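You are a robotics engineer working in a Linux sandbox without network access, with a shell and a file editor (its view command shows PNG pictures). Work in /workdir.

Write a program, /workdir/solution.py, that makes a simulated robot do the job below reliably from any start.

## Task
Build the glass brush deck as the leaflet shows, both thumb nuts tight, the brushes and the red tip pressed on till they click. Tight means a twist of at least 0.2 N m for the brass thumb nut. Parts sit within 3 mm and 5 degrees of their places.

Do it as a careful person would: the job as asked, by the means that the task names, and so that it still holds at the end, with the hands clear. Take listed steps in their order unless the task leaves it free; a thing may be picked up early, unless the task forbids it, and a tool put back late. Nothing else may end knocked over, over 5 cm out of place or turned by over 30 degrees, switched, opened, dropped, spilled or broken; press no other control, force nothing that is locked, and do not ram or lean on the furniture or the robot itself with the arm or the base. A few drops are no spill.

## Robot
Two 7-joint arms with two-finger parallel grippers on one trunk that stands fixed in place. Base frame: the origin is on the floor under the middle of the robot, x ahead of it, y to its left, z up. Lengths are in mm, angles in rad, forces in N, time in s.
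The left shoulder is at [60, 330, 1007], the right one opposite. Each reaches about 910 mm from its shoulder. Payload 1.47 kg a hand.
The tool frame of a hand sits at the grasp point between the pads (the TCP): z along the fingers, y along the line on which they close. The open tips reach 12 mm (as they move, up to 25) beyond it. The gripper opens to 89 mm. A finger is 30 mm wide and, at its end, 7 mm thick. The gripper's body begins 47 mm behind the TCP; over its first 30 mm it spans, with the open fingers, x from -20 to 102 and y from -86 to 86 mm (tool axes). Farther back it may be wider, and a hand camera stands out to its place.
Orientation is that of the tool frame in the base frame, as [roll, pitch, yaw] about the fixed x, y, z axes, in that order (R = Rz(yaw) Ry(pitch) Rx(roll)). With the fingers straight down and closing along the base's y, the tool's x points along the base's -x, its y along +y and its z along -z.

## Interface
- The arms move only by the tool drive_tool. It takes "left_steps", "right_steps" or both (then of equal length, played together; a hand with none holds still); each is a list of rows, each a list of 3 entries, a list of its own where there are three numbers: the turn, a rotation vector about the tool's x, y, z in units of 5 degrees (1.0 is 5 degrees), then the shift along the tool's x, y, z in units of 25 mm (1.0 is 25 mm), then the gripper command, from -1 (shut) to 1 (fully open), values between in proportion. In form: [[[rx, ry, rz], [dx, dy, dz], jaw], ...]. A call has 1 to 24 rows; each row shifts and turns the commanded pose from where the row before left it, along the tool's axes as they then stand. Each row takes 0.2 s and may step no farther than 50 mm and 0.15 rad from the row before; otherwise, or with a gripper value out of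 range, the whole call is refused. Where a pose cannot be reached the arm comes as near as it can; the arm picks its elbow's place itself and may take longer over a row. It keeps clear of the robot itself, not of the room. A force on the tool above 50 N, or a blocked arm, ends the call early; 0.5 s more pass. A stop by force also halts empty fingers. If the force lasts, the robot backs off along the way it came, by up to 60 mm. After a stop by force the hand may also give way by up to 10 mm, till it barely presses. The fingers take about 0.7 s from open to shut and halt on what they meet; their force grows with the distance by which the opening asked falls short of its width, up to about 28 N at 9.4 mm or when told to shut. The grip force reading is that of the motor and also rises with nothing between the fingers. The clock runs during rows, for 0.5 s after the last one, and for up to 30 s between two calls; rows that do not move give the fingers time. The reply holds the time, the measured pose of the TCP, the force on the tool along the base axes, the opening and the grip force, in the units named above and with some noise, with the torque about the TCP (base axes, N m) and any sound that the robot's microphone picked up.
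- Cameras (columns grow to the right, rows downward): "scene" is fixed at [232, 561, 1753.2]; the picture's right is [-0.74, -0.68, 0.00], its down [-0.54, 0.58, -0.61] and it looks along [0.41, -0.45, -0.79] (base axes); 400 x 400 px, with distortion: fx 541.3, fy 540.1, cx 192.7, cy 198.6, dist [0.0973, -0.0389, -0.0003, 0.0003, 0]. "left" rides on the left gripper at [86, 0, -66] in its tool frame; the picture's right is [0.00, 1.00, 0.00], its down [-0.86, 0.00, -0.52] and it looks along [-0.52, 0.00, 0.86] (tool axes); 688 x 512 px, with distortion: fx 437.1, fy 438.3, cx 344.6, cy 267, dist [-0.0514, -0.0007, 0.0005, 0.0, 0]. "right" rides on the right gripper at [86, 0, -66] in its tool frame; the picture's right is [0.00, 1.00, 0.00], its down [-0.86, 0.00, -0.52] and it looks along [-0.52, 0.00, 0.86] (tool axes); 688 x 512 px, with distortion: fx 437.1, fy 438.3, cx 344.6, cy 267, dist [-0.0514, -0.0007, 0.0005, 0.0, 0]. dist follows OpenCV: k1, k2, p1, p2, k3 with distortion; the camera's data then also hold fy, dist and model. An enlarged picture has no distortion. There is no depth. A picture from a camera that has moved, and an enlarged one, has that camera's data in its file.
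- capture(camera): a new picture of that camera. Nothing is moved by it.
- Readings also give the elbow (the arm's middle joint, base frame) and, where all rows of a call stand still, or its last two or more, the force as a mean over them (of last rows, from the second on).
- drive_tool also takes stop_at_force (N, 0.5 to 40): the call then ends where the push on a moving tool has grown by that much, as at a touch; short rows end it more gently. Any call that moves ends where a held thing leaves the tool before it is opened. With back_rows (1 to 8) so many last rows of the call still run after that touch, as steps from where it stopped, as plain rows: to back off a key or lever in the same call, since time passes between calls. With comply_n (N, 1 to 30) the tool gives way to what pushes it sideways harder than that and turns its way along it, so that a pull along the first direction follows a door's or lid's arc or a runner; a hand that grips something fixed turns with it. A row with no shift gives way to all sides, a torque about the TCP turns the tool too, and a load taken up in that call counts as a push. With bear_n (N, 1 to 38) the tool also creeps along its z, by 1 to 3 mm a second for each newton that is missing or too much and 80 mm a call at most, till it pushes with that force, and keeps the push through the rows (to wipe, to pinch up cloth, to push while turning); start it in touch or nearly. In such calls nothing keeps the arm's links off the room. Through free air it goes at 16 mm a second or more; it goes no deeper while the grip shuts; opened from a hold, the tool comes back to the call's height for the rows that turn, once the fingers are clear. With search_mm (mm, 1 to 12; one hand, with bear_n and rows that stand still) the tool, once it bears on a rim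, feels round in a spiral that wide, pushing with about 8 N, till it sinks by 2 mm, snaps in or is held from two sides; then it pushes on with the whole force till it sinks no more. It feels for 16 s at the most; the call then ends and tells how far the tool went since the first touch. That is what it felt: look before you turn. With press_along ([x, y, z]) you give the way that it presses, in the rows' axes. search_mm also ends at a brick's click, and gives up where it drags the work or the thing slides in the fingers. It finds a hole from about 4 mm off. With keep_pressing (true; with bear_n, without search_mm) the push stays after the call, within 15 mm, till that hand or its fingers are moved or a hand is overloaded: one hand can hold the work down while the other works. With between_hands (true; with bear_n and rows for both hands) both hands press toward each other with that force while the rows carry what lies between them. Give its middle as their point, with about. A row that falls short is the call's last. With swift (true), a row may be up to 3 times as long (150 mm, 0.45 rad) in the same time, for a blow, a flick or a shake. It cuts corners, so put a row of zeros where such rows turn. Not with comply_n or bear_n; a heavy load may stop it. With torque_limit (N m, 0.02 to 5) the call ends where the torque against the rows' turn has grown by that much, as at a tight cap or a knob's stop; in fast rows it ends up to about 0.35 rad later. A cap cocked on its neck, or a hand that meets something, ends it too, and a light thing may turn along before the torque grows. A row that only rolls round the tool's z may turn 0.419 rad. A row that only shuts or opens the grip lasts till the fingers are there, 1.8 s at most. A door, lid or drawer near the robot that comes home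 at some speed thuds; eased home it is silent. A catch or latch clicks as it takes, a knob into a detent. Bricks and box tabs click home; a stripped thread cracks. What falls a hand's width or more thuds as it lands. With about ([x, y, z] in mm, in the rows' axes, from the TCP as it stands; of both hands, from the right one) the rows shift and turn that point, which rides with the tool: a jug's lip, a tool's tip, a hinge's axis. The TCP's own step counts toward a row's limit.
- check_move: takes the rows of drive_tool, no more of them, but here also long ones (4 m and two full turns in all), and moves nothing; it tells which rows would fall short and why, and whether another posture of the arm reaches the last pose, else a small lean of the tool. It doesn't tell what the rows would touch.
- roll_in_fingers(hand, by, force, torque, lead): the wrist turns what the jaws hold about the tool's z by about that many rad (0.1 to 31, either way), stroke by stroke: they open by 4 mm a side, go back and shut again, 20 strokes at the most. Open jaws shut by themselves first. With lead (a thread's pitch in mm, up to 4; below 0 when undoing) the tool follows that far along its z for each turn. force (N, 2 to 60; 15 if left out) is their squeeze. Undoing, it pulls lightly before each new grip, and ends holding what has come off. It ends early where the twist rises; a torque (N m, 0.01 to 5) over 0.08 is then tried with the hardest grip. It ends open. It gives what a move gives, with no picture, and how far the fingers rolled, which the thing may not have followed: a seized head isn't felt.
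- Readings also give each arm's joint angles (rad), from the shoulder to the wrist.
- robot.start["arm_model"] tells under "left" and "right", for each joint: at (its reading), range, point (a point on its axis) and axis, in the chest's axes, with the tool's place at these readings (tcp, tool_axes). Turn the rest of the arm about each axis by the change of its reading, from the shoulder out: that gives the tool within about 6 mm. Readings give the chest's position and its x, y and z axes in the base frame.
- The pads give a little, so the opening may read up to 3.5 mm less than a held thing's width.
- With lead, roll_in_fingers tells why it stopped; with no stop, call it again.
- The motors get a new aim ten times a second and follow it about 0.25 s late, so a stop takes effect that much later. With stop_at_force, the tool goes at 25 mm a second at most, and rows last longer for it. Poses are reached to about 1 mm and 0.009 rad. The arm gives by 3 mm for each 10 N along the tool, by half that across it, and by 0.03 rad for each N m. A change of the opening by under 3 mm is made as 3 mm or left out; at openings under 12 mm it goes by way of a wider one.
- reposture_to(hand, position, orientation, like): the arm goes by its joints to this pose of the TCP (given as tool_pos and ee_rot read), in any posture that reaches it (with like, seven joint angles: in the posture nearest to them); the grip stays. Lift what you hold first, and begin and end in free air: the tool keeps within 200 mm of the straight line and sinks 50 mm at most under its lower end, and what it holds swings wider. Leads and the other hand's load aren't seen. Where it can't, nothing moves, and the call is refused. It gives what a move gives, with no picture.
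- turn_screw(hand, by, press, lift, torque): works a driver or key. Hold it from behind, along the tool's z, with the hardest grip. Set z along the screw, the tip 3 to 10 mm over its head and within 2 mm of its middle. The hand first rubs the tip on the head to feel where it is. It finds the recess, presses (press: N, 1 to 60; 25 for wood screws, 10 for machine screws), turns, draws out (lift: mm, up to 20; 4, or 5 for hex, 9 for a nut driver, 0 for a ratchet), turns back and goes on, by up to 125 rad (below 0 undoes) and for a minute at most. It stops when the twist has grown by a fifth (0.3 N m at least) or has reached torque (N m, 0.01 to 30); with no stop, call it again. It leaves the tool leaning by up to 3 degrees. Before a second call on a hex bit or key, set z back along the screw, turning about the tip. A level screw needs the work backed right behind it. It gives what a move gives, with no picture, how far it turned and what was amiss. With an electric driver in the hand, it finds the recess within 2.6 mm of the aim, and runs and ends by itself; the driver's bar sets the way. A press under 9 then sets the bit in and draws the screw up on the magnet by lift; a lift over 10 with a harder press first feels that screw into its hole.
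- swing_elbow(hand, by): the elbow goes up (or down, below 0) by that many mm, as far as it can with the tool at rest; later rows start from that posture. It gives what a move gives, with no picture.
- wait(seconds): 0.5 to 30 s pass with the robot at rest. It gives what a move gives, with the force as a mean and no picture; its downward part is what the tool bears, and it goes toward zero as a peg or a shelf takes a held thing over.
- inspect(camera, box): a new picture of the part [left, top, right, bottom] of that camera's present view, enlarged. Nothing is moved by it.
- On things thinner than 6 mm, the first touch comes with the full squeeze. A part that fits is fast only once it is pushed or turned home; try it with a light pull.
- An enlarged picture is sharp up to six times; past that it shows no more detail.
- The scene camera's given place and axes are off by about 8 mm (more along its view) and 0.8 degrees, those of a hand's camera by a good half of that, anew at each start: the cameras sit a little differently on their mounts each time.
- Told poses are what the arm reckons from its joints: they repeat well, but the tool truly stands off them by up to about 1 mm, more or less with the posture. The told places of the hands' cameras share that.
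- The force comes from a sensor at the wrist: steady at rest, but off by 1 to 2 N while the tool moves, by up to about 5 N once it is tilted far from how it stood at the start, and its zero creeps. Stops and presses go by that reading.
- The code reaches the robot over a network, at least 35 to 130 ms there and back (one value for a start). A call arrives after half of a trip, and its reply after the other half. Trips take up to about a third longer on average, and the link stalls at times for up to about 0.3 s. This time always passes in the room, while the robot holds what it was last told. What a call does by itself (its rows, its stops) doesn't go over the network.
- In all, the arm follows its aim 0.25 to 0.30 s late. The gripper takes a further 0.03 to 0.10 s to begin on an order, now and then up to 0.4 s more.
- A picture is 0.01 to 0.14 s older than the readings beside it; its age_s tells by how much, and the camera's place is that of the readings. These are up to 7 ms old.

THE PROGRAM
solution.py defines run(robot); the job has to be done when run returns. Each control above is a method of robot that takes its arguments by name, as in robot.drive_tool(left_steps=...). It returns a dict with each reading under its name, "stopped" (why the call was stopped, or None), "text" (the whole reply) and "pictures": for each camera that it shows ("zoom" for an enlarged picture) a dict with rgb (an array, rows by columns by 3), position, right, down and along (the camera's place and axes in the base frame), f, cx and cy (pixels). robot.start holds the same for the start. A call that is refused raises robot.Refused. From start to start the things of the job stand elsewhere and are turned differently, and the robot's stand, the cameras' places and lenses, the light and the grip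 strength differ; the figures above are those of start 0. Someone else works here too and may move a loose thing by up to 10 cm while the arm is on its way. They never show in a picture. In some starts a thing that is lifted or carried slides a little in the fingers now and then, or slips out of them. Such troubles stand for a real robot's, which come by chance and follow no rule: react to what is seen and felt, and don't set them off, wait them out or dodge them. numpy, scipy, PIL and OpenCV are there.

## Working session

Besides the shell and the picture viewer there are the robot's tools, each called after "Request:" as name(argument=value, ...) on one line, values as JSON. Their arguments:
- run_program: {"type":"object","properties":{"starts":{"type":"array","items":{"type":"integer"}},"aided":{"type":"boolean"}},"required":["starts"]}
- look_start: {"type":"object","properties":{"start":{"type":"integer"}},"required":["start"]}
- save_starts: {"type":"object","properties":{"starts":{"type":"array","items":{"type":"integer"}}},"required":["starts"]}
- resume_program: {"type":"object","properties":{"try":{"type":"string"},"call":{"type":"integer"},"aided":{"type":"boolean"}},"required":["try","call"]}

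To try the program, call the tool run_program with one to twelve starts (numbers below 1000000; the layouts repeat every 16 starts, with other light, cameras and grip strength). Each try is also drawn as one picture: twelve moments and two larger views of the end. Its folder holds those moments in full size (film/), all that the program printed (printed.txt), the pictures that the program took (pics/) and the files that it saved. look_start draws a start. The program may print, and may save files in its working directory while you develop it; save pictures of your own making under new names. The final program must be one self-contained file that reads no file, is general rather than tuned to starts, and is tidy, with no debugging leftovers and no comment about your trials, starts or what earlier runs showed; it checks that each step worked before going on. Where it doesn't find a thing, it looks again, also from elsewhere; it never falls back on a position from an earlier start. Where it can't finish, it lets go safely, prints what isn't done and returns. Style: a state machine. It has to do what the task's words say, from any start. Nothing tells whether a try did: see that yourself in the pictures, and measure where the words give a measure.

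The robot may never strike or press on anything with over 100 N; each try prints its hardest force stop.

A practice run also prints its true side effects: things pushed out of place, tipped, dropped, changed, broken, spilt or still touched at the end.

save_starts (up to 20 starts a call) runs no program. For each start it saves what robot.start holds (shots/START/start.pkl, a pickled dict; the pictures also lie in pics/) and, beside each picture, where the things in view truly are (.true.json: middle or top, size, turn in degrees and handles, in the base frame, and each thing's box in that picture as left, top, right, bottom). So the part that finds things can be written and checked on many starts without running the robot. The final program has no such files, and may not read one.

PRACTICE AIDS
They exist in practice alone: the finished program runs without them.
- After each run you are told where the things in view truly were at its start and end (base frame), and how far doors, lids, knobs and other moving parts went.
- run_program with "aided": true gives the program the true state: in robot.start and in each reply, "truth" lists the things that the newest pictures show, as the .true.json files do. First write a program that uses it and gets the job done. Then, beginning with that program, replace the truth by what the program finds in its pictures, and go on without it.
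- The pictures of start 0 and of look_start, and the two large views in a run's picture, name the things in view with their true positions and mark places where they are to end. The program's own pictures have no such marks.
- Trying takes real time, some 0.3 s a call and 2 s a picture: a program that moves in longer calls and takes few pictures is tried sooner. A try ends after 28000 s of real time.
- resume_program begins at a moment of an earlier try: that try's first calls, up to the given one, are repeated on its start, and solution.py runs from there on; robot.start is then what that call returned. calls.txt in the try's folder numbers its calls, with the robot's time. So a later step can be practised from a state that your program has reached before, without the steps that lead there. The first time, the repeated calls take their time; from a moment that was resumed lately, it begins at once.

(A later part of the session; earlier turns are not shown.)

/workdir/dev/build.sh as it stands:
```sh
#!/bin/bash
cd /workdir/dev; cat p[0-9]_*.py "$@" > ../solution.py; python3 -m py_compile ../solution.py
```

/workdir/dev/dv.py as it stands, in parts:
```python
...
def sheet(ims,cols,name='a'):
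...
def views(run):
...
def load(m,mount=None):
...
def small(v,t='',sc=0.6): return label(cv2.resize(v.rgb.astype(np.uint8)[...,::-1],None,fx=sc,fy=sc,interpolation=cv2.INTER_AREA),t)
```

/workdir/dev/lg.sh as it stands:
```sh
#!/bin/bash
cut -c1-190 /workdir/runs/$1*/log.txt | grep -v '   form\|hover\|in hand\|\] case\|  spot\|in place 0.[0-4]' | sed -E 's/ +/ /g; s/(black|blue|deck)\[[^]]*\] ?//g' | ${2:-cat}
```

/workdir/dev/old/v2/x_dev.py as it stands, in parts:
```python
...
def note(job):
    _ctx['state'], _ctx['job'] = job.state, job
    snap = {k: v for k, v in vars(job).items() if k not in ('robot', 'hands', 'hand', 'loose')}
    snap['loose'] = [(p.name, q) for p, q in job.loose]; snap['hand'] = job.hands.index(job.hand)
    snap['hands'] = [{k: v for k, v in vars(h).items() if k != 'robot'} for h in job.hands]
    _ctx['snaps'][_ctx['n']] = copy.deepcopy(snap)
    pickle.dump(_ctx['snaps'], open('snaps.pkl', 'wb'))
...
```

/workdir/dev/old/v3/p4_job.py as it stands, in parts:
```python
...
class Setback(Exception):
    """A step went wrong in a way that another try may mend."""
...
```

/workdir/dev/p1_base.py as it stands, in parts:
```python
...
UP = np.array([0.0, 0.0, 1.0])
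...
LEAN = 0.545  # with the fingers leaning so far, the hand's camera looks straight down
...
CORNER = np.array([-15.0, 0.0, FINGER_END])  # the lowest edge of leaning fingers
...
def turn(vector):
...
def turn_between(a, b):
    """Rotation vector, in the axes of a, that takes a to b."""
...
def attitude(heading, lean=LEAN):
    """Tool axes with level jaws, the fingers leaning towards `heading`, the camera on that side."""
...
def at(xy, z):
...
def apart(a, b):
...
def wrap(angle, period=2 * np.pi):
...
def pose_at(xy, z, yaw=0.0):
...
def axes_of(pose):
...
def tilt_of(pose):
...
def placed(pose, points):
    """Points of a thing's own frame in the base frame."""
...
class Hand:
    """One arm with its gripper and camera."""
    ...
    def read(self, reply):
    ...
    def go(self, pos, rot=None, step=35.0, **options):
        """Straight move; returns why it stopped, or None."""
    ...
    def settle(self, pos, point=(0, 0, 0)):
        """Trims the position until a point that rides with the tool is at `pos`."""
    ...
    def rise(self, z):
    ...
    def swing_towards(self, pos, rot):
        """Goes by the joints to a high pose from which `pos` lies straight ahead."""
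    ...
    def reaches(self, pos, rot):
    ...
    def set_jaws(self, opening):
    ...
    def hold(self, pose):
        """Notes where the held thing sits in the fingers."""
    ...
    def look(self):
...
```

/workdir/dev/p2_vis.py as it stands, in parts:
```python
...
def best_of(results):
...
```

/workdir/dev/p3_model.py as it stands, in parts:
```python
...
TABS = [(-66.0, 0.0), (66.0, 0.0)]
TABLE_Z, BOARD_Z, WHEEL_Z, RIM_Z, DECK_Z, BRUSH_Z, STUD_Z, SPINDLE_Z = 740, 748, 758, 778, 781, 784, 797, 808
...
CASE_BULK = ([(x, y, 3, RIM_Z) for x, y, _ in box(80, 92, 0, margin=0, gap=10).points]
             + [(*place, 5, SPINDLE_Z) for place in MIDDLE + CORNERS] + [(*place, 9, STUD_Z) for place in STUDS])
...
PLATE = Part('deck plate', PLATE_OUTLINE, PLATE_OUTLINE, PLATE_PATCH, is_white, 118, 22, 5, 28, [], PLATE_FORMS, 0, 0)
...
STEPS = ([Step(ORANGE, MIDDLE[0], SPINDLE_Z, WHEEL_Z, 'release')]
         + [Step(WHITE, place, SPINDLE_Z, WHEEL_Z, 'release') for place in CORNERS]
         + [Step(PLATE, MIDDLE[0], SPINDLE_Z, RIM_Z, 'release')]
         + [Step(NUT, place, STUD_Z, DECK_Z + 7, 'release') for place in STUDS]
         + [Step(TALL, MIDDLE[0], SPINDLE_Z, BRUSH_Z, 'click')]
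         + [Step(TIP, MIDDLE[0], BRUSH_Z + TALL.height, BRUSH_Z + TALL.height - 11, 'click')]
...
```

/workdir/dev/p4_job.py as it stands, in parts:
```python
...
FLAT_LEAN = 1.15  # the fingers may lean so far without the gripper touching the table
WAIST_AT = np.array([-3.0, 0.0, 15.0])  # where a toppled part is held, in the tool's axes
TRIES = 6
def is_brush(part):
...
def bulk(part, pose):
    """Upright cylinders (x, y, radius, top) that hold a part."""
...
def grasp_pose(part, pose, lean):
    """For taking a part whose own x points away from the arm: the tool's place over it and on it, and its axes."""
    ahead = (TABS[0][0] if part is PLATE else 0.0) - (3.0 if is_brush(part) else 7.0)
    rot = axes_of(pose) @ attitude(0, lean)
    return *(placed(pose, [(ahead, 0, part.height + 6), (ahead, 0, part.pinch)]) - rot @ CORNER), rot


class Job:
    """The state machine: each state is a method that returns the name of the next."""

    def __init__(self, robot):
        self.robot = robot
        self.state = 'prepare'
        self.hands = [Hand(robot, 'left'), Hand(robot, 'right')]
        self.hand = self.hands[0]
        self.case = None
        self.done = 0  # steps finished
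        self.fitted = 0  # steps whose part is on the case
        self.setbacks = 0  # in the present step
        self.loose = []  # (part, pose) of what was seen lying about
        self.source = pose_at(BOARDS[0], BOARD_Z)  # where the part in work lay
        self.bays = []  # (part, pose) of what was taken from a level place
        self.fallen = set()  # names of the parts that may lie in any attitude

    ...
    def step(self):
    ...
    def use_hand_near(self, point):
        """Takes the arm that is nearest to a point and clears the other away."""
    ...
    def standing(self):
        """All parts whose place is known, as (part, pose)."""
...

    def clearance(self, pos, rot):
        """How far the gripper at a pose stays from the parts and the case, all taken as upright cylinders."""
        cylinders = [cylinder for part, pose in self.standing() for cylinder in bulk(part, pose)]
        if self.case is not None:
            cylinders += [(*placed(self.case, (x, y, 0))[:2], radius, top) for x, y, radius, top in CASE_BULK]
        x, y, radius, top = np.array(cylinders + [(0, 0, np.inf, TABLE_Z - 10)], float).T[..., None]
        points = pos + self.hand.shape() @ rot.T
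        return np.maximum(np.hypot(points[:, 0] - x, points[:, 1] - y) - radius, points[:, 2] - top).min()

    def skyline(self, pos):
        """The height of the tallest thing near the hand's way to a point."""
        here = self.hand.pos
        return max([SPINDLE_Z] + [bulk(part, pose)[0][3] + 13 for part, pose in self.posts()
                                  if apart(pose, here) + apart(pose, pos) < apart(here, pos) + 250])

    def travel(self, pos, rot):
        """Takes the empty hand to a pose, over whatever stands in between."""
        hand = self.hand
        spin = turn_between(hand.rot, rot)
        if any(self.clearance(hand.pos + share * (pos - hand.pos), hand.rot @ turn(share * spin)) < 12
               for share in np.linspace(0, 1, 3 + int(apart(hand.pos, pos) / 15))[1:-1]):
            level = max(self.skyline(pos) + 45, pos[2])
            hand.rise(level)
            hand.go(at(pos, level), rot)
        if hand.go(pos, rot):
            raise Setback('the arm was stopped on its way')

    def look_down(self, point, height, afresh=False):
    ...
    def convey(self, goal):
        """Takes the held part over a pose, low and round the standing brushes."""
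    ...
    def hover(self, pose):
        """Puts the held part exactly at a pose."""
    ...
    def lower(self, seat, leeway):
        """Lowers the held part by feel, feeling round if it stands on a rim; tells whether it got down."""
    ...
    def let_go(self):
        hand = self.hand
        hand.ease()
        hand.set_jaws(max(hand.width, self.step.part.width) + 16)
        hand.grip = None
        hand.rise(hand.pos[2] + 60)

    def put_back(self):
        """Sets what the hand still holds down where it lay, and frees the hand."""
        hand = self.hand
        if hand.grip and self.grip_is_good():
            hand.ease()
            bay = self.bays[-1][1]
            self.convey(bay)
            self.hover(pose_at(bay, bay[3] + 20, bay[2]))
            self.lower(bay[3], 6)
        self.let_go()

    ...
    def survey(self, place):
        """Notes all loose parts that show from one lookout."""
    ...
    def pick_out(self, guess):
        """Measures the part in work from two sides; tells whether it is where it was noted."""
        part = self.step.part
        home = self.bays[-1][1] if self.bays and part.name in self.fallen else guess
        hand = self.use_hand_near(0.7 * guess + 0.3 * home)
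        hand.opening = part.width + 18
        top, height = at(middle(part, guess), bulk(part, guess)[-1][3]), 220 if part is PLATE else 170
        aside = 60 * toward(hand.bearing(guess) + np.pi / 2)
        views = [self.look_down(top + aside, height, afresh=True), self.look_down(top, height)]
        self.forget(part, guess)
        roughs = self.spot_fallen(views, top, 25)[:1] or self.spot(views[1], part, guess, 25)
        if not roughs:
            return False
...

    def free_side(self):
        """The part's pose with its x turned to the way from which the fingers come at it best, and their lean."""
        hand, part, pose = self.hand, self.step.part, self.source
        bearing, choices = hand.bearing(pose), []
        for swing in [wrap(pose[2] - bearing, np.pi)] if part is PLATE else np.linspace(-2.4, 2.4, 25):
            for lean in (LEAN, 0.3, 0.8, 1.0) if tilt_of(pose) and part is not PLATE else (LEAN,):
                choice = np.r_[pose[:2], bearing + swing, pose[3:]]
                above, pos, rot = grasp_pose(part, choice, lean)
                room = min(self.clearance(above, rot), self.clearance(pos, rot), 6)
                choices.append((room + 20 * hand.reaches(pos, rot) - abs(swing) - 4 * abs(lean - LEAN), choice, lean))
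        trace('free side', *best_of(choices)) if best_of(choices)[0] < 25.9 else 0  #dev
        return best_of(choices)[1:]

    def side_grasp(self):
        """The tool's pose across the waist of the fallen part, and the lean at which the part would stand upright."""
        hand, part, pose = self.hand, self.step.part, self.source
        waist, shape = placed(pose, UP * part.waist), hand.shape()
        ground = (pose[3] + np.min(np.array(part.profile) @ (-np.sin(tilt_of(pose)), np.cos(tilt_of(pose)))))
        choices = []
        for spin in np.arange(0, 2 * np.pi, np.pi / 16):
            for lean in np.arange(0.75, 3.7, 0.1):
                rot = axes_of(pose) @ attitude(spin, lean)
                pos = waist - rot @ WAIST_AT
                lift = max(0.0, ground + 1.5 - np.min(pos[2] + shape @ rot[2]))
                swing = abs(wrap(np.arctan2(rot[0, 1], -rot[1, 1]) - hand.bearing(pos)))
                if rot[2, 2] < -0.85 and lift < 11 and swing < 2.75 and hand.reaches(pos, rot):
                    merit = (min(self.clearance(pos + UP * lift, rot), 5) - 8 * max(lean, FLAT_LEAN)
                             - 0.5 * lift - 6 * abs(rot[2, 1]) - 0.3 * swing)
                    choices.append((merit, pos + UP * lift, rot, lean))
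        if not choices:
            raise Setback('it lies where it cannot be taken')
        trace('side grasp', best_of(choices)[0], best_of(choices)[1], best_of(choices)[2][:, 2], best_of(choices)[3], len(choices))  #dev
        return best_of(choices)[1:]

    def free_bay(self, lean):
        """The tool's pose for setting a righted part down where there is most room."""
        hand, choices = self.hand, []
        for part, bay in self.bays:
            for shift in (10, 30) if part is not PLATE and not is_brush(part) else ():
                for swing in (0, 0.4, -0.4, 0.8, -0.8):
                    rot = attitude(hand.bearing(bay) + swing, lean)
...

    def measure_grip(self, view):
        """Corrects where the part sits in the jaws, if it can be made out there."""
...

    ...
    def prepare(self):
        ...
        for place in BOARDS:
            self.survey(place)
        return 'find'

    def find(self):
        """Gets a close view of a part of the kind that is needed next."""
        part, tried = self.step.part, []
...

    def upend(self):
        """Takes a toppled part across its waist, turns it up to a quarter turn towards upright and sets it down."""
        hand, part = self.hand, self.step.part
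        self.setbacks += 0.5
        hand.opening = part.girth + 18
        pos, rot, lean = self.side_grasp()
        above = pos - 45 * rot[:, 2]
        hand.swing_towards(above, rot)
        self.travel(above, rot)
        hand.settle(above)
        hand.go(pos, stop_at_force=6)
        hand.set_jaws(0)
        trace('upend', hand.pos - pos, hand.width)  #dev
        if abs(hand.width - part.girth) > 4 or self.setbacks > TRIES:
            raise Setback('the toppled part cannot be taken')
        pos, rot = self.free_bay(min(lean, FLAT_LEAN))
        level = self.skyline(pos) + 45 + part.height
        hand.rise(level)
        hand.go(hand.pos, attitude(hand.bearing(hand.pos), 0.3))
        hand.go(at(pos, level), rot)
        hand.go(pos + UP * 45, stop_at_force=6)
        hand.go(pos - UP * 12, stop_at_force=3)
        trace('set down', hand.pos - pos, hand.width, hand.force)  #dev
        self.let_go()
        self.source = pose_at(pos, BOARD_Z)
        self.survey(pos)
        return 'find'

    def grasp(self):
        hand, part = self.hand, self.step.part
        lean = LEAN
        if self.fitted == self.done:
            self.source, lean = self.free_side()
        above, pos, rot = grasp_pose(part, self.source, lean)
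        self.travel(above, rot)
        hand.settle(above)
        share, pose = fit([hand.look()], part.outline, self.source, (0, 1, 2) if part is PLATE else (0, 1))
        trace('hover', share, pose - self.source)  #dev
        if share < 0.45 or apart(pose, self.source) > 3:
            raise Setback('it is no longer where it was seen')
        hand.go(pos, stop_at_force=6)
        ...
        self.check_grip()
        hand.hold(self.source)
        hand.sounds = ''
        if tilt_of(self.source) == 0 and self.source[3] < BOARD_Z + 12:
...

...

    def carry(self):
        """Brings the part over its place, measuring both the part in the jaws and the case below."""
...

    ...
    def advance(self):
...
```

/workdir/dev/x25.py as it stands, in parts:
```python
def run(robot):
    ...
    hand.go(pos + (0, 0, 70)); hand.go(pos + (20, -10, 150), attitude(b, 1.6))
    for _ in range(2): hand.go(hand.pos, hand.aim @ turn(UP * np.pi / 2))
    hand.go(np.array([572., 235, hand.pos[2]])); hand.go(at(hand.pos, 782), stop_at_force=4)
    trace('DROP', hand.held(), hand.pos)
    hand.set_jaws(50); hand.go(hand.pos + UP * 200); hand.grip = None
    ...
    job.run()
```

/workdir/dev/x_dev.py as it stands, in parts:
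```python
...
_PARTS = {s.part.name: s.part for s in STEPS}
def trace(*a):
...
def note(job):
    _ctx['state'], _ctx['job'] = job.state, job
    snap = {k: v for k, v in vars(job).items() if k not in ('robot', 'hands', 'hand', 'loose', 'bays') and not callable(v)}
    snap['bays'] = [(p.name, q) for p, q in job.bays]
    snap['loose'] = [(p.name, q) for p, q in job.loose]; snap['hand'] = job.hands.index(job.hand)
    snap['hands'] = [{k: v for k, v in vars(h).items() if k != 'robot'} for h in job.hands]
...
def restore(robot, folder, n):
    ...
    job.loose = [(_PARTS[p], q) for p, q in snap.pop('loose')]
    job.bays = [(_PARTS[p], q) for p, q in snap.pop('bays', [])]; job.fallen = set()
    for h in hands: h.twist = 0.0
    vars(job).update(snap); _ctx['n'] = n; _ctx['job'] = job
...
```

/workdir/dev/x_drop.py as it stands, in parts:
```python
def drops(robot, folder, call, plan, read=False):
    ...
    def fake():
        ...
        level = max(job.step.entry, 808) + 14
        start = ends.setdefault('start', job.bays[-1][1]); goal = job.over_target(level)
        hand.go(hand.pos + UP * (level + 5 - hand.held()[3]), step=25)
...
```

```bash
cd /workdir/dev; python3 - <<'E'
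s=open('p4_job.py').read()
def rep(a,b,n=1):
    global s
    assert s.count(a)>=1,a
    s=s.replace(a,b) if n==0 else s.replace(a,b,n)
rep("""    ahead = (TABS[0][0] if part is PLATE else 0.0) - (3.0 if is_brush(part) else 7.0)
""","""    ahead = (TABS[0][0] if part is PLATE else 0.0) - (3.0 if is_brush(part) else 7.0) - 22 * max(0.0, LEAN - lean)
""")
rep("""        self.bays = []  # (part, pose) of what was taken from a level place
""","""        self.lean = LEAN  # of the fingers against the axis of the part that they hold
        self.home = None  # the last level place that a part was taken from
        self.bays = []  # where the small parts lay at first
        self.tried = []  # tool axes with which the part in work was reached for
""")
a=s.index("    def clearance(self, pos, rot):"); b=s.index("    def skyline(")
s=s[:a]+'''    def room(self, points):
        """How far some points stay from the parts and the case, all taken as upright cylinders."""
        cylinders = [cylinder for part, pose in self.standing() for cylinder in bulk(part, pose)]
        if self.case is not None:
            cylinders += [(*placed(self.case, (x, y, 0))[:2], radius, top) for x, y, radius, top in CASE_BULK]
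        x, y, radius, top = np.array(cylinders + [(0, 0, np.inf, TABLE_Z - 10)], float).T[..., None]
        return np.maximum(np.hypot(points[:, 0] - x, points[:, 1] - y) - radius, points[:, 2] - top).min()

    def clearance(self, pos, rot):
        return self.room(pos + self.hand.shape() @ rot.T)

    def merit(self, pos, rot):
        """How good a pose of the empty hand is for taking a part: free, within reach, and not tried in vain."""
        repeats = sum(np.linalg.norm(turn_between(rot, other)) < 0.3 for other in self.tried)
        return min(self.clearance(pos, rot), 6) + 20 * self.hand.reaches(pos, rot) - 4 * repeats

'''+s[b:]
rep("""        hand = self.hand
        spin = turn_between(hand.rot, rot)
        if any(""","""        hand, goal = self.hand, pos
        while self.clearance(pos, rot) < 2:
            pos = pos + 15 * UP
        spin = turn_between(hand.rot, rot)
        if any(""")
rep("""        if hand.go(pos, rot):
            raise Setback('the arm was stopped on its way')
""","""        if hand.go(pos, rot) or (pos is not goal and hand.go(goal, stop_at_force=6)):
            raise Setback('the arm was stopped on its way')
""")
rep("""            bay = self.bays[-1][1]
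            self.convey(bay)
            self.hover(pose_at(bay, bay[3] + 20, bay[2]))
            self.lower(bay[3], 6)
""","""            self.convey(self.home)
            self.hover(pose_at(self.home, self.home[3] + 20, self.home[2]))
            self.lower(self.home[3], 6)
""")
rep("""        home = self.bays[-1][1] if self.bays and part.name in self.fallen else guess
        hand = self.use_hand_near(0.7 * guess + 0.3 * home)
""","""        hand = self.use_hand_near(0.7 * guess + 0.3 * self.home if part.name in self.fallen else guess)
""")
rep("self.home = None  #","self.home = self.source  #")
a=s.index("    def free_side(self):"); b=s.index("    def measure_grip(")
s=s[:a]+'''    def free_side(self):
        """The part's pose with its x turned to the way from which the fingers come at it best, and their lean."""
        part, pose = self.step.part, self.source
        bearing, choices = self.hand.bearing(pose), []
        for swing in [wrap(pose[2] - bearing, np.pi)] if part is PLATE else np.linspace(-2.6, 2.6, 27):
            for lean in (LEAN,) if part is PLATE or is_brush(part) else (LEAN, 0.0, 0.3, 0.8, 1.0):
                choice = np.r_[pose[:2], bearing + swing, pose[3:]]
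                above, pos, rot = grasp_pose(part, choice, lean)
                merit = min(self.merit(above, rot), self.merit(pos, rot)) - abs(swing) - 6 * (lean != LEAN)
                choices.append((merit, choice, lean))
        trace('free side', *best_of(choices)) if best_of(choices)[0] < 25.7 else 0  #dev
        return best_of(choices)[1:]

    def side_grasp(self):
        """The tool's pose across the waist of the toppled part, and the lean at which the part would stand upright."""
        hand, part, pose = self.hand, self.step.part, self.source
        waist, shape = placed(pose, UP * part.waist), hand.shape()
        ground = pose[3] + np.min(np.array(part.profile) @ (-np.sin(tilt_of(pose)), np.cos(tilt_of(pose))))
        choices = []
        for spin in np.arange(0, 2 * np.pi, np.pi / 16):
            for lean in np.arange(0.45, 3.7, 0.1):
                rot = axes_of(pose) @ attitude(spin, lean)
                pos = waist - rot @ WAIST_AT
                lift = max(0.0, ground + 1.5 - np.min(pos[2] + shape @ rot[2]))
                swing = abs(wrap(np.arctan2(rot[0, 1], -rot[1, 1]) - hand.bearing(pos)))
                if rot[2, 2] < -0.8 and lift < 11 and swing < 2.75:
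                    merit = (self.merit(pos + UP * lift, rot) - 8 * max(lean, FLAT_LEAN)
                             - 0.5 * lift - 6 * abs(rot[2, 1]) - 0.3 * swing)
                    choices.append((merit, pos + UP * lift, rot, lean))
        if not choices:
            raise Setback('it lies where it cannot be taken')
        trace('side grasp', best_of(choices)[0], best_of(choices)[1], best_of(choices)[2][:, 2], best_of(choices)[3], len(choices))  #dev
        return best_of(choices)[1:]

    def free_bay(self):
        """The tool's pose for setting the held part down, as upright as can be, where there is most room."""
        hand, part, choices = self.hand, self.step.part, []
        for spot in [at(bay, bay[3] + max(part.waist, 12)) + (shift, 0, 0) for bay in self.bays for shift in (10, 30)]:
            for swing in (0, 0.4, -0.4, 0.8, -0.8):
                rot = attitude(hand.bearing(spot) + swing, min(self.lean, FLAT_LEAN))
                pos = spot - rot @ WAIST_AT
                room = min(self.clearance(pos, rot), self.room(at(spot, BOARD_Z)[None]) - part.radius - 10, 8)
                choices.append((room + 50 * hand.reaches(pos, rot) - 2 * abs(swing) - 0.02 * apart(pos, (620, hand.pos[1])),
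                                pos, rot))
        trace('bay', best_of(choices)[0], best_of(choices)[1], best_of(choices)[2][:, 2])  #dev
        return best_of(choices)[1:]

'''+s[b:]
rep("""            self.survey(place)
        return 'find'

    def find(self):""","""            self.survey(place)
        self.bays = [pose for part, pose in self.loose if part is not PLATE and not is_brush(part)]
        return 'find'

    def find(self):""")
a=s.index("    def upend(self):"); b=s.index("    def grasp(self):")
s=s[:a]+'''    def upend(self):
        """Takes a toppled part across its waist, so that the hand can turn it towards upright."""
        hand, part = self.hand, self.step.part
        hand.opening = part.girth + 18
        pos, rot, self.lean = self.side_grasp()
        self.tried.append(rot)
        above = pos - 45 * rot[:, 2]
        hand.swing_towards(above, rot)
        self.travel(above, rot)
        hand.settle(above)
        hand.go(pos, stop_at_force=6)
        hand.set_jaws(0)
        trace('upend', hand.pos - pos, hand.width)  #dev
        if abs(hand.width - part.girth) > 4:
            raise Setback('the toppled part cannot be taken')
        return 'set_down'

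    def set_down(self):
        """Sets a part that had to be taken askew down in the open, to be taken afresh."""
        hand = self.hand
        pos, rot = self.free_bay()
        level = self.skyline(pos) + 45 + self.step.part.height
        hand.grip = None
        hand.rise(level)
        hand.go(hand.pos, attitude(hand.bearing(hand.pos), 0.3))
        hand.go(at(pos, level), rot)
        hand.go(pos + UP * 45, stop_at_force=6)
        hand.go(pos - UP * 12, stop_at_force=3)
        trace('set down', hand.pos - pos, hand.width, hand.force)  #dev
        self.let_go()
        self.source, self.tried = pose_at(pos, BOARD_Z), []
        self.survey(pos)
        self.setbacks += 0.25
        if self.setbacks > TRIES:
            raise Setback('it does not come upright')
        return 'find'

'''+s[b:]
rep("""        lean = LEAN
        if self.fitted == self.done:
            self.source, lean = self.free_side()
        above, pos, rot = grasp_pose(part, self.source, lean)
""","""        self.source, self.lean = (self.source, LEAN) if self.fitted > self.done else self.free_side()
        above, pos, rot = grasp_pose(part, self.source, self.lean)
        self.tried.append(rot)
""")
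a=s.index("        hand.hold(self.source)\n        hand.sounds"); b=s.index("    def carry(self):")
s=s[:a]+'''        if self.lean != LEAN:
            return 'set_down'
        hand.hold(self.source)
        hand.sounds, self.tried = '', []
        if tilt_of(self.source) == 0 and self.source[3] < BOARD_Z + 12:
            self.home = self.source
        self.measure_grip(hand.look())
        return 'click' if self.fitted > self.done else 'carry'

'''+s[b:]
rep("        hand.grip = None\n        hand.rise(level)\n","        hand.rise(level)\n")
open('p4_job.py','w').write(s)

s=open('x_dev.py').read()
rep(", 'loose', 'bays')",", 'loose')")
rep("    snap['bays'] = [(p.name, q) for p, q in job.bays]\n","")
rep("    job.bays = [(_PARTS[p], q) for p, q in snap.pop('bays', [])]; job.fallen = set()\n",
"""    job.fallen, job.tried, job.lean, job.home = set(), [], LEAN, snap['source']
    if 'home' not in snap:
        snap.pop('bays', 0)
        first = [v for k, v in sorted(pickle.load(open('/workdir/runs/030_start25/snaps.pkl', 'rb')).items()) if v['state'] == 'find'][0]
        job.bays = [q for p, q in first['loose'] if 'wheel' in p or 'nut' in p or 'tip' in p]
""")
open('x_dev.py','w').write(s)
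s=open('x_drop.py').read()
rep("job.bays[-1][1]","job.home")
open('x_drop.py','w').write(s)
E
cat > x24.py <<'E'
def run(robot):
    job = restore(robot, '051_start25', 300)
    job.hand.read(robot.start); job.home = pose_at((568, -246), 748, 0.16)
    adv = job.advance
    job.tighten = job.advance = lambda: (adv(), setattr(job, 'done', 14), None)[2]
    job.run()
E
./build.sh x_dev.py x24.py
```

```text
(no output)
```

Request:
resume_program(try="051_start25", call=300)

```text
start 25: the program ran to its end; ended at 497 s after 37 calls; force stops 0; side effects: none; picture: runs/052_start25/film.png
truly, at the start (base frame, mm): brush deck case middle [712.0, -47.0, 774.0], turned -96.0 degrees; orange drive wheel middle [663.0, 293.0, 758.0], turned -92.0 degrees; white drive wheel middle [666.0, 382.0, 758.0], turned -92.0 degrees; white drive wheel middle [661.0, 204.0, 758.0], turned -92.0 degrees; white drive wheel middle [588.0, 340.0, 758.0], turned -92.0 degrees; white drive wheel middle [585.0, 251.0, 758.0], turned -92.0 degrees; deck plate middle [783.0, 289.0, 767.0], turned -92.0 degrees; tall black glass brush middle [729.0, -264.0, 814.0], turned -87.0 degrees; short blue glass brush middle [647.0, -225.0, 799.0], turned -87.0 degrees; short blue glass brush middle [651.0, -313.0, 799.0], turned -87.0 degrees; short blue glass brush middle [655.0, -401.0, 799.0], turned -87.0 degrees; short blue glass brush middle [733.0, -354.0, 799.0], turned -87.0 degrees; red brush tip middle [571.0, -317.0, 760.0], turned -87.0 degrees; brass thumb nut middle [568.0, -247.0, 756.0], turned -87.0 degrees; brass thumb nut middle [574.0, -386.0, 756.0], turned -87.0 degrees; brush board middle [706.0, -310.0, 753.0], turned -87.0 degrees
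truly, at the end (base frame, mm): brush deck case middle [712.0, -47.0, 774.0], turned -96.0 degrees; orange drive wheel middle [712.0, -47.0, 768.0], turned -118.0 degrees; white drive wheel middle [759.0, -9.0, 768.0], turned -101.0 degrees; white drive wheel middle [750.0, -94.0, 768.0], turned -125.0 degrees; white drive wheel middle [675.0, 0.0, 768.0], turned -111.0 degrees; deck plate middle [712.0, -48.0, 789.0], turned -96.0 degrees; tall black glass brush middle [729.0, -264.0, 814.0], turned -87.0 degrees; short blue glass brush middle [647.0, -225.0, 799.0], turned -87.0 degrees; short blue glass brush middle [651.0, -313.0, 799.0], turned -87.0 degrees; short blue glass brush middle [733.0, -354.0, 799.0], turned -87.0 degrees; red brush tip middle [571.0, -316.0, 760.0], turned -87.0 degrees; brass thumb nut middle [529.0, -257.0, 752.0], turned -60.0 degrees; brass thumb nut middle [704.0, -125.0, 795.0], turned -62.0 degrees; brush board middle [706.0, -310.0, 753.0], turned -87.0 degrees; drive wheel board middle [713.0, 291.0, 748.0], turned -92.0 degrees; wine red napkin middle [994.0, -306.0, 757.0], its own corners [[950.0, -199.0, 741.0], [1083.0, -253.0, 749.0], [1035.0, -420.0, 741.0], [881.0, -365.0, 741.0]], 38% lying open
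```

```bash
cd /workdir/dev; ./lg.sh 052 "head -50" | cut -c1-150
```

```text
456 #310 [6recover] survey [ 661.6 -159.4] thumb[ 573. -385. 749.]
467 #316 [6find] rough [ 571.84 -385.67 -0.23 748.32 -0. 0.07]
467 #316 [6find] picked 0.98 [ 572.87 -385.7 0. 748.14 0. 0. ]
493 #333 [6insert] lower [ 702.71 -123.96 0.31 787.4 0. 0. ] 788 [-0.6 0.7 -0.3]
497 #337 [6release] in place 1.00 [0.07 0.17] -1.05 [182.12 172.34 52.24]
```

```bash
cd /workdir/dev; cat > x23.py <<'E'
def run(robot):
    Job.tighten = lambda job: job.advance()
    drops(robot, '030_start25', 182, [(0.75, 0.0, 0), (0.1, -0.9, 10), (1.2, 0, 10), (0.8, -0.9, 0), (0.5, 0, 0), (0.9, 0, 10), (1.0, 0, -12)])
E
./build.sh x_dev.py x_drop.py x23.py
```

```text
(no output)
```

Request:
resume_program(try="030_start25", call=182)

```text
start 25: the program ran to its end; ended at 471 s after 145 calls; force stops 0; side effects: none; picture: runs/053_start25/film.png
truly, at the start (base frame, mm): brush deck case middle [712.0, -47.0, 774.0], turned -96.0 degrees; orange drive wheel middle [663.0, 293.0, 758.0], turned -92.0 degrees; white drive wheel middle [666.0, 382.0, 758.0], turned -92.0 degrees; white drive wheel middle [661.0, 204.0, 758.0], turned -92.0 degrees; white drive wheel middle [588.0, 340.0, 758.0], turned -92.0 degrees; white drive wheel middle [585.0, 251.0, 758.0], turned -92.0 degrees; deck plate middle [783.0, 289.0, 767.0], turned -92.0 degrees; tall black glass brush middle [729.0, -264.0, 814.0], turned -87.0 degrees; short blue glass brush middle [647.0, -225.0, 799.0], turned -87.0 degrees; short blue glass brush middle [651.0, -313.0, 799.0], turned -87.0 degrees; short blue glass brush middle [655.0, -401.0, 799.0], turned -87.0 degrees; short blue glass brush middle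 [733.0, -354.0, 799.0], turned -87.0 degrees; red brush tip middle [571.0, -317.0, 760.0], turned -87.0 degrees; brass thumb nut middle [568.0, -247.0, 756.0], turned -87.0 degrees; brass thumb nut middle [574.0, -386.0, 756.0], turned -87.0 degrees; brush board middle [706.0, -310.0, 753.0], turned -87.0 degrees
truly, at the end (base frame, mm): brush deck case middle [712.0, -47.0, 774.0], turned -96.0 degrees; orange drive wheel middle [712.0, -47.0, 768.0], turned -118.0 degrees; white drive wheel middle [759.0, -9.0, 768.0], turned -101.0 degrees; white drive wheel middle [750.0, -94.0, 768.0], turned -124.0 degrees; white drive wheel middle [675.0, 0.0, 768.0], turned -111.0 degrees; deck plate middle [713.0, -46.0, 789.0], turned -96.0 degrees; tall black glass brush middle [729.0, -264.0, 814.0], turned -87.0 degrees; short blue glass brush middle [647.0, -225.0, 799.0], turned -87.0 degrees; short blue glass brush middle [651.0, -313.0, 799.0], turned -87.0 degrees; short blue glass brush middle [655.0, -401.0, 799.0], turned -87.0 degrees; short blue glass brush middle [733.0, -354.0, 799.0], turned -87.0 degrees; red brush tip middle [571.0, -317.0, 760.0], turned -87.0 degrees; brass thumb nut middle [672.0, -159.0, 747.0], turned -88.0 degrees; brass thumb nut middle [574.0, -386.0, 756.0], turned -87.0 degrees; brush board middle [706.0, -310.0, 753.0], turned -87.0 degrees; drive wheel board middle [713.0, 291.0, 748.0], turned -92.0 degrees
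thumb nut, carry: dropped
thumb nut, grasp: the arm was stopped on its way
thumb nut, grasp: the fingers met something
thumb nut, grasp: the arm was stopped on its way
thumb nut, grasp: the arm was stopped on its way
thumb nut, grasp: the arm was stopped on its way
not done: thumb nut
not done: thumb nut
not done: tall black brush
not done: red tip
not done: short blue brush
not done: short blue brush
not done: short blue brush
not done: short blue brush
```

```bash
cd /workdir/dev; ./lg.sh 053 "head -80" | grep -v "picked\|SETBACK dropped\| bay " | sed 's/thumb\[ 57[234]. -38[56]. 74..\]//' | cut -c1-130
```

```text
240 #189 [6find] rough [ 566.66 -246.29 0. 747.65 0. 0. ]
259 #205 [6carry] DROP 0.75 0.00 [ 670.54 -155.41 0.28 821.98 -0. 0. ]
260 #206 [6carry] !! right [ 664.9 -158.4 853.8] 46.00 {'heard': 'thud'}
271 #217 [6recover] survey [ 664.5 -157.9]  thumb[ 671. -159. 740.]
288 #225 [6find] rough [ 671.79 -158.15 0.12 740.13 0. -0.07]
288 #225 [6grasp] free side 10.23 [ 670.7 -158.11 -0.93 740. 0. 0. ] 0.55
301 #229 [6grasp] SETBACK the arm was stopped on its way
312 #239 [6recover] survey [ 667. -151.9]  thumb[ 673. -159. 742.]T0.2
326 #247 [6find] rough [ 671.44 -158.85 -0.04 739.47 -0.04 -0.06]
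326 #247 [6grasp] free side 10.69 [ 670.5 -158.21 -1.53 740. 0. 0. ] 0.55
343 #255 [6grasp] SETBACK the fingers met something
357 #267 [6recover] survey [ 669.9 -151.5]  thumb[ 670. -159. 741.]T0.1
372 #275 [6find] rough [ 671.34 -158.11 0.1 740.35 0. -0.05]
372 #275 [6grasp] free side 9.10 [ 670.59 -158.11 1.87 740. 0. 0. ] 0.00
387 #279 [6grasp] SETBACK the arm was stopped on its way
399 #289 [6recover] survey [ 672.3 -161.2]  thumb[ 670. -157. 739.]
413 #295 [6find] rough [ 671.21 -158.4 -0.09 739.59 -0.01 -0.05]
413 #295 [6grasp] free side 8.27 [ 670.45 -158.16 0.47 740. 0. 0. ] 0.00
427 #299 [6grasp] SETBACK the arm was stopped on its way
439 #311 [6recover] survey [ 667.6 -160.3]  thumb[ 672. -159. 741.]T0.1
453 #319 [6find] rough [ 671.64 -158.42 -0.11 739.77 -0.01 -0.07]
453 #319 [6grasp] free side 7.03 [ 670.63 -158.17 0.87 740. 0. 0. ] 0.00
465 #323 [6grasp] SETBACK the arm was stopped on its way
```

```bash
cd /workdir/dev; cat > t24.py <<'E'
from dv import *
import pickle,types
snap=pickle.load(open('/workdir/runs/053_start25/snaps.pkl','rb'))[225]
P={s.part.name:s.part for s in STEPS}
job=Job.__new__(Job); vars(job).update(snap); job.loose=[(P[p],q) for p,q in snap['loose']]
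h=Hand.__new__(Hand); vars(h).update(snap['hands'][1]); job.hand=h
print(job.source, job.case, [(p.name[:5],q[:4]) for p,q in job.loose])
for op in (44,36):
  h.opening=op
  res=[]
  for yaw in np.arange(-np.pi,np.pi,0.15):
    for lean in np.arange(-0.5,1.2,0.2):
      for roll in (-0.3,0,0.3):
       for back in (0,4):
        pose=pose_at(job.source,740,yaw)
        rot=axes_of(pose)@attitude(0,lean)@turn([roll,0,0])
        pos=placed(pose,(-back,0,10))-rot@WAIST_AT
        pos[2]+=max(0,742-np.min(pos[2]+h.shape()@rot[2]))
        res.append((job.clearance(pos,rot),yaw,lean,roll,back,h.reaches(pos,rot)))
  res.sort(reverse=True); print(op); [print(np.array(r)) for r in res[:7]]; print([np.array(r) for r in res if r[3]==0][:3])
vs=[m for m in views('053_start25') if m['n'] in (217,225,253)]
sheet([small(load(m),m['n'],0.6) for m in vs],3)
E
python3 t24.py
```

```text
[ 670.7  -158.11    0.    740.      0.      0.  ] [710.67 -47.98  -0.11   0.     0.     0.  ] [('thumb', array([ 573.05, -385.46,    0.  ,  748.  ])), ('red t', array([ 569.78, -315.58,    0.  ,  748.  ])), ('short', array([ 649.63, -312.06,    0.  ,  748.  ])), ('short', array([ 731.35, -353.44,    0.  ,  748.  ])), ('short', array([ 653.5 , -399.77,    0.  ,  748.  ])), ('tall ', array([ 726.89, -263.48,    0.  ,  748.91])), ('short', array([ 646.  , -222.81,    0.  ,  753.89])), ('short', array([ 719.25, -320.61,    0.  ,  748.4 ]))]
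44
[2.11 1.51 0.1  0.3  4.   0.  ]
[ 1.37  1.51 -0.1   0.3   4.    0.  ]
[ 1.12  1.51 -0.1  -0.3   4.    1.  ]
[ 0.59  1.36 -0.1   0.3   4.    0.  ]
[-0.84  1.66  0.1   0.3   4.    0.  ]
[-0.9   1.36 -0.1  -0.3   4.    1.  ]
[-0.97  1.36 -0.1   0.3   0.    0.  ]
[array([-1.3 ,  1.51, -0.3 ,  0.  ,  4.  ,  1.  ]), array([-1.32,  1.51, -0.1 ,  0.  ,  0.  ,  1.  ]), array([-1.62,  1.66, -0.1 ,  0.  ,  4.  ,  1.  ])]
36
[2.82 1.51 0.1  0.3  4.   0.  ]
[ 1.38  1.36 -0.1   0.3   4.    0.  ]
[ 1.37  1.51 -0.1   0.3   4.    0.  ]
[ 1.06  1.51 -0.1  -0.3   4.    1.  ]
[0.07 1.66 0.1  0.3  4.   0.  ]
[-0.03  1.36 -0.1  -0.3   4.    1.  ]
[-0.06  1.51 -0.1  -0.3   0.    1.  ]
[array([-1.17,  1.51, -0.1 ,  0.  ,  0.  ,  1.  ]), array([-1.61,  1.51, -0.3 ,  0.  ,  4.  ,  1.  ]), array([-1.62,  1.66, -0.1 ,  0.  ,  4.  ,  1.  ])]
```

View /workdir/dev/a.png

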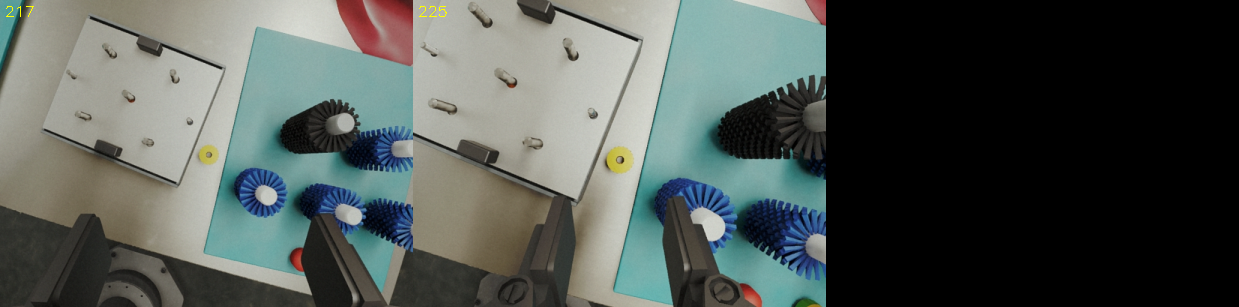

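```bash
cd /workdir/dev; python3 - <<'E'
s=open('p4_job.py').read()
def rep(a,b,n=1):
    global s
    assert s.count(a)>=1,a
    s=s.replace(a,b) if n==0 else s.replace(a,b,n)
a=s.index("    ahead = (TABS[0][0]"); b=s.index("class Job:")
s=s[:a]+'''    behind = (3.0 if is_brush(part) else 7.0) + 15 * max(0.0, LEAN - abs(lean))
    ahead = (TABS[0][0] if part is PLATE else 0.0) - behind * np.sign(lean)
    rot = axes_of(pose) @ attitude(0, lean)
    lowest = rot @ (CORNER * (np.sign(lean), 1, 1))
    return *(placed(pose, [(ahead, 0, part.height + 6), (ahead, 0, part.pinch)]) - lowest), rot


'''+s[b:]
rep("(LEAN, 0.0, 0.3, 0.8, 1.0)","(LEAN, -0.2, 0.2, 0.8, 1.0)")
rep("""        return min(self.clearance(pos, rot), 6) + 20 * self.hand.reaches(pos, rot) - 4 * repeats""",
"""        room = self.clearance(pos, rot)
        return min(room, 3 * room, 6) + 40 * self.hand.reaches(pos, rot) - 4 * repeats""")
rep("< 25.7 else","< 45.7 else")
rep("for swing in (0, 0.4, -0.4, 0.8, -0.8):","for swing in np.linspace(-2, 2, 11):")
open('p4_job.py','w').write(s)
E
./build.sh x_dev.py x_drop.py x23.py
```

```text
(no output)
```

Request:
resume_program(try="030_start25", call=182)

```text
start 25: the program ran to its end; ended at 781 s after 316 calls; force stops 0; side effects: none; picture: runs/054_start25/film.png
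truly, at the start (base frame, mm): brush deck case middle [712.0, -47.0, 774.0], turned -96.0 degrees; orange drive wheel middle [663.0, 293.0, 758.0], turned -92.0 degrees; white drive wheel middle [666.0, 382.0, 758.0], turned -92.0 degrees; white drive wheel middle [661.0, 204.0, 758.0], turned -92.0 degrees; white drive wheel middle [588.0, 340.0, 758.0], turned -92.0 degrees; white drive wheel middle [585.0, 251.0, 758.0], turned -92.0 degrees; deck plate middle [783.0, 289.0, 767.0], turned -92.0 degrees; tall black glass brush middle [729.0, -264.0, 814.0], turned -87.0 degrees; short blue glass brush middle [647.0, -225.0, 799.0], turned -87.0 degrees; short blue glass brush middle [651.0, -313.0, 799.0], turned -87.0 degrees; short blue glass brush middle [655.0, -401.0, 799.0], turned -87.0 degrees; short blue glass brush middle [733.0, -354.0, 799.0], turned -87.0 degrees; red brush tip middle [571.0, -317.0, 760.0], turned -87.0 degrees; brass thumb nut middle [568.0, -247.0, 756.0], turned -87.0 degrees; brass thumb nut middle [574.0, -386.0, 756.0], turned -87.0 degrees; brush board middle [706.0, -310.0, 753.0], turned -87.0 degrees
truly, at the end (base frame, mm): brush deck case middle [712.0, -47.0, 774.0], turned -96.0 degrees; orange drive wheel middle [712.0, -47.0, 768.0], turned -118.0 degrees; white drive wheel middle [759.0, -9.0, 768.0], turned -101.0 degrees; white drive wheel middle [750.0, -94.0, 768.0], turned -124.0 degrees; white drive wheel middle [675.0, 0.0, 768.0], turned -111.0 degrees; deck plate middle [713.0, -46.0, 789.0], turned -96.0 degrees; tall black glass brush middle [729.0, -264.0, 814.0], turned -87.0 degrees; short blue glass brush middle [647.0, -225.0, 799.0], turned -92.0 degrees; short blue glass brush middle [651.0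, -313.0, 799.0], turned -87.0 degrees; short blue glass brush middle [655.0, -401.0, 799.0], turned -87.0 degrees; short blue glass brush middle [733.0, -354.0, 799.0], turned -87.0 degrees; red brush tip middle [571.0, -317.0, 760.0], turned -87.0 degrees; brass thumb nut middle [583.0, -247.0, 756.0], turned 122.0 degrees; brass thumb nut middle [676.0, -157.0, 747.0], turned 12.0 degrees; brush board middle [706.0, -310.0, 753.0], turned -87.0 degrees; drive wheel board middle [713.0, 291.0, 748.0], turned -92.0 degrees
thumb nut, carry: dropped
thumb nut, carry: dropped
thumb nut, carry: dropped
thumb nut, carry: dropped
thumb nut, grasp: it is no longer where it was seen
thumb nut, grasp: it is no longer where it was seen
thumb nut, grasp: it is no longer where it was seen
thumb nut, grasp: it is no longer where it was seen
thumb nut, grasp: the arm was stopped on its way
not done: thumb nut
not done: thumb nut
not done: tall black brush
not done: red tip
not done: short blue brush
not done: short blue brush
not done: short blue brush
not done: short blue brush
```

```bash
cd /workdir/dev; ./lg.sh 054 "head -100" | grep -v "picked\|SETBACK dropped\| bay " | sed 's/thumb\[ 57[234]. -38[56]. 74..\]//' | cut -c1-130
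```

```text
240 #189 [6find] rough [ 566.5 -246.16 0. 747.51 0. 0. ]
254 #201 [6carry] DROP 0.75 0.00 [ 670.36 -154.85 0.28 821.57 -0. 0. ]
265 #213 [6recover] survey [ 663.3 -158. ]  thumb[ 664. -168. 743.]T0.1
278 #221 [6find] rough [ 665.63 -168.09 -0. 739.81 -0.01 -0.01]
278 #221 [6grasp] free side 37.42 [ 665.43 -167.81 1.26 740. 0. 0. ] -0.20
314 #236 [6set_down] set down [-0.06 0.05 24.8 ] 25.20 [0.4 0.4 0.3]
321 #240 [6set_down] survey [ 575.86 -239.95]  thumb[ 576. -243. 749.]
333 #246 [6find] rough [ 576.59 -242.51 -0.33 748.38 -0.01 0.01]
348 #256 [6carry] DROP 0.10 -0.90 [ 612.92 -230.71 0.18 859.8 0.16 -0.88]
349 #257 [6carry] !! right [ 583.6 -237.2 875. ] 46.30 {'heard': 'thud'}
363 #269 [6recover] survey [ 583.8 -236.3]  thumb[ 610. -235. 749.]
376 #275 [6find] rough [ 610.2 -234.85 -0.35 750.27 -0.02 0.07]
376 #275 [6grasp] free side 36.71 [ 611.19 -234.7 0.37 748. 0. 0. ] 0.80
410 #290 [6set_down] set down [0.19 0.31 6. ] 26.80 [-0.6 0.8 -0.2]
414 #294 [6set_down] survey [ 588.41 -247.11] thumb[ 573. -384. 751.] thumb[ 602. -243. 749.]
428 #300 [6find] rough [ 601.85 -242.78 -0.32 749.75 0. 0.06]
428 #300 [6grasp] free side 40.65 [ 602.75 -242.92 0.16 748. 0. 0. ] 0.55
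450 #314 [6carry] DROP 1.20 0 [ 739.28 -101.46 0.33 821.4 0. 0. ]
461 #326 [6recover] survey [ 732.8 -105. ] thumb[ 573. -384. 751.] thumb[ 694. -106. 802.]T2.4 thumb[785. -54. 795.]T1.6
481 #334 [6find] survey [ 694. -105.65] thumb[ 573. -384. 751.] thumb[785. -54. 795.]T1.6 thumb[ 695. -106. 800.]T2.5
500 #342 [6find] survey [785.16 -53.72] thumb[ 573. -384. 751.] thumb[ 695. -106. 800.]T2.5
513 #348 [6find] rough [ 574.05 -387.01 2.31 747.12 -0.07 -0.07]
537 #363 [6carry] DROP 0.80 -0.90 [ 696.61 -143.45 0.28 860.68 0.25 -0.86]
550 #375 [6recover] survey [ 668.5 -152.6] thumb[ 695. -106. 800.]T2.5 thumb[ 674. -155. 741.]T0.1
564 #381 [6find] rough [ 694.9 -106.01 -1.17 801.81 2.1 1.33]
564 #381 [6upend] side grasp 22.23 [ 699.71 -114.39 809.63] [-0. 0.04 -1. ] 2.45 82
580 #387 [6upend] upend [-0.11 0.29 0.17] 24.70
598 #392 [6set_down] set down [0.74 0.2 3.53] 24.70 [-0.8 0.9 -0.1]
603 #396 [6set_down] survey [ 584.66 -247.7 ] thumb[ 674. -156. 740.] thumb[ 581. -246. 749.]
615 #402 [6find] rough [ 675.24 -156.89 0.02 740.7 -0.04 -0.04]
615 #402 [6grasp] free side 29.21 [ 674.65 -156.15 1.48 740. 0. 0. ] -0.20
627 #407 [6grasp] SETBACK it is no longer where it was seen
638 #417 [6recover] survey [ 674.8 -153.5] thumb[ 582. -246. 749.] thumb[ 674. -155. 740.]
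649 #423 [6find] rough [ 674.34 -157.07 -0.05 740.96 -0.06 0.01]
649 #423 [6grasp] free side 25.21 [ 674.43 -156.14 1.48 740. 0. 0. ] -0.20
661 #428 [6grasp] SETBACK it is no longer where it was seen
672 #438 [6recover] survey [ 674.8 -153.6] thumb[ 582. -246. 749.] thumb[ 672. -155. 743.]T0.2
686 #444 [6find] rough [ 675.71 -156.56 -0.07 738.96 -0.01 -0.08]
686 #444 [6grasp] free side 21.21 [ 674.54 -156.31 1.48 740. 0. 0. ] -0.20
698 #449 [6grasp] SETBACK it is no longer where it was seen
709 #459 [6recover] survey [ 675.1 -153.9] thumb[ 582. -246. 750.] thumb[ 676. -158. 741.]T0.1
722 #465 [6find] rough [ 675.71 -155.8 0.17 741.02 0.03 -0.07]
722 #465 [6grasp] free side 17.21 [ 674.61 -156.24 1.48 740. 0. 0. ] -0.20
740 #474 [6grasp] SETBACK it is no longer where it was seen
751 #484 [6recover] survey [ 674.3 -153.4] thumb[ 582. -246. 749.] thumb[ 674. -157. 740.]
762 #490 [6find] rough [ 674.87 -157.16 0.05 740.14 -0.04 -0.03]
762 #490 [6grasp] free side 16.58 [ 674.48 -156.42 1.08 740. 0. 0. ] -0.20
774 #494 [6grasp] SETBACK the arm was stopped on its way
```

```bash
cd /workdir/dev; python3 - <<'E'
s=open('p4_job.py').read()
def rep(a,b,n=1):
    global s
    assert s.count(a)>=1,a
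    s=s.replace(a,b) if n==0 else s.replace(a,b,n)
rep("        if share < 0.45 or apart(pose, self.source) > 3:\n","        if self.lean == LEAN and (share < 0.45 or apart(pose, self.source) > 3):\n")
rep("""        hand.go(pos + UP * 45, stop_at_force=6)
        hand.go(pos - UP * 12, stop_at_force=3)
""","""        for _ in range(2):
            hand.go(pos - UP * 12, stop_at_force=4)
""")
open('p4_job.py','w').write(s)
E
cat > x23.py <<'E'
def run(robot):
    drops(robot, '030_start25', 340, [(0.0, 0.0, 10), (0.05, 0.9, 5), (0.1, 0.0, 15), (0.05, -0.7, 0), (0.75, 0, 0), (0.9, 0, 10)])
E
./build.sh x_dev.py x_drop.py x23.py
```

```text
(no output)
```

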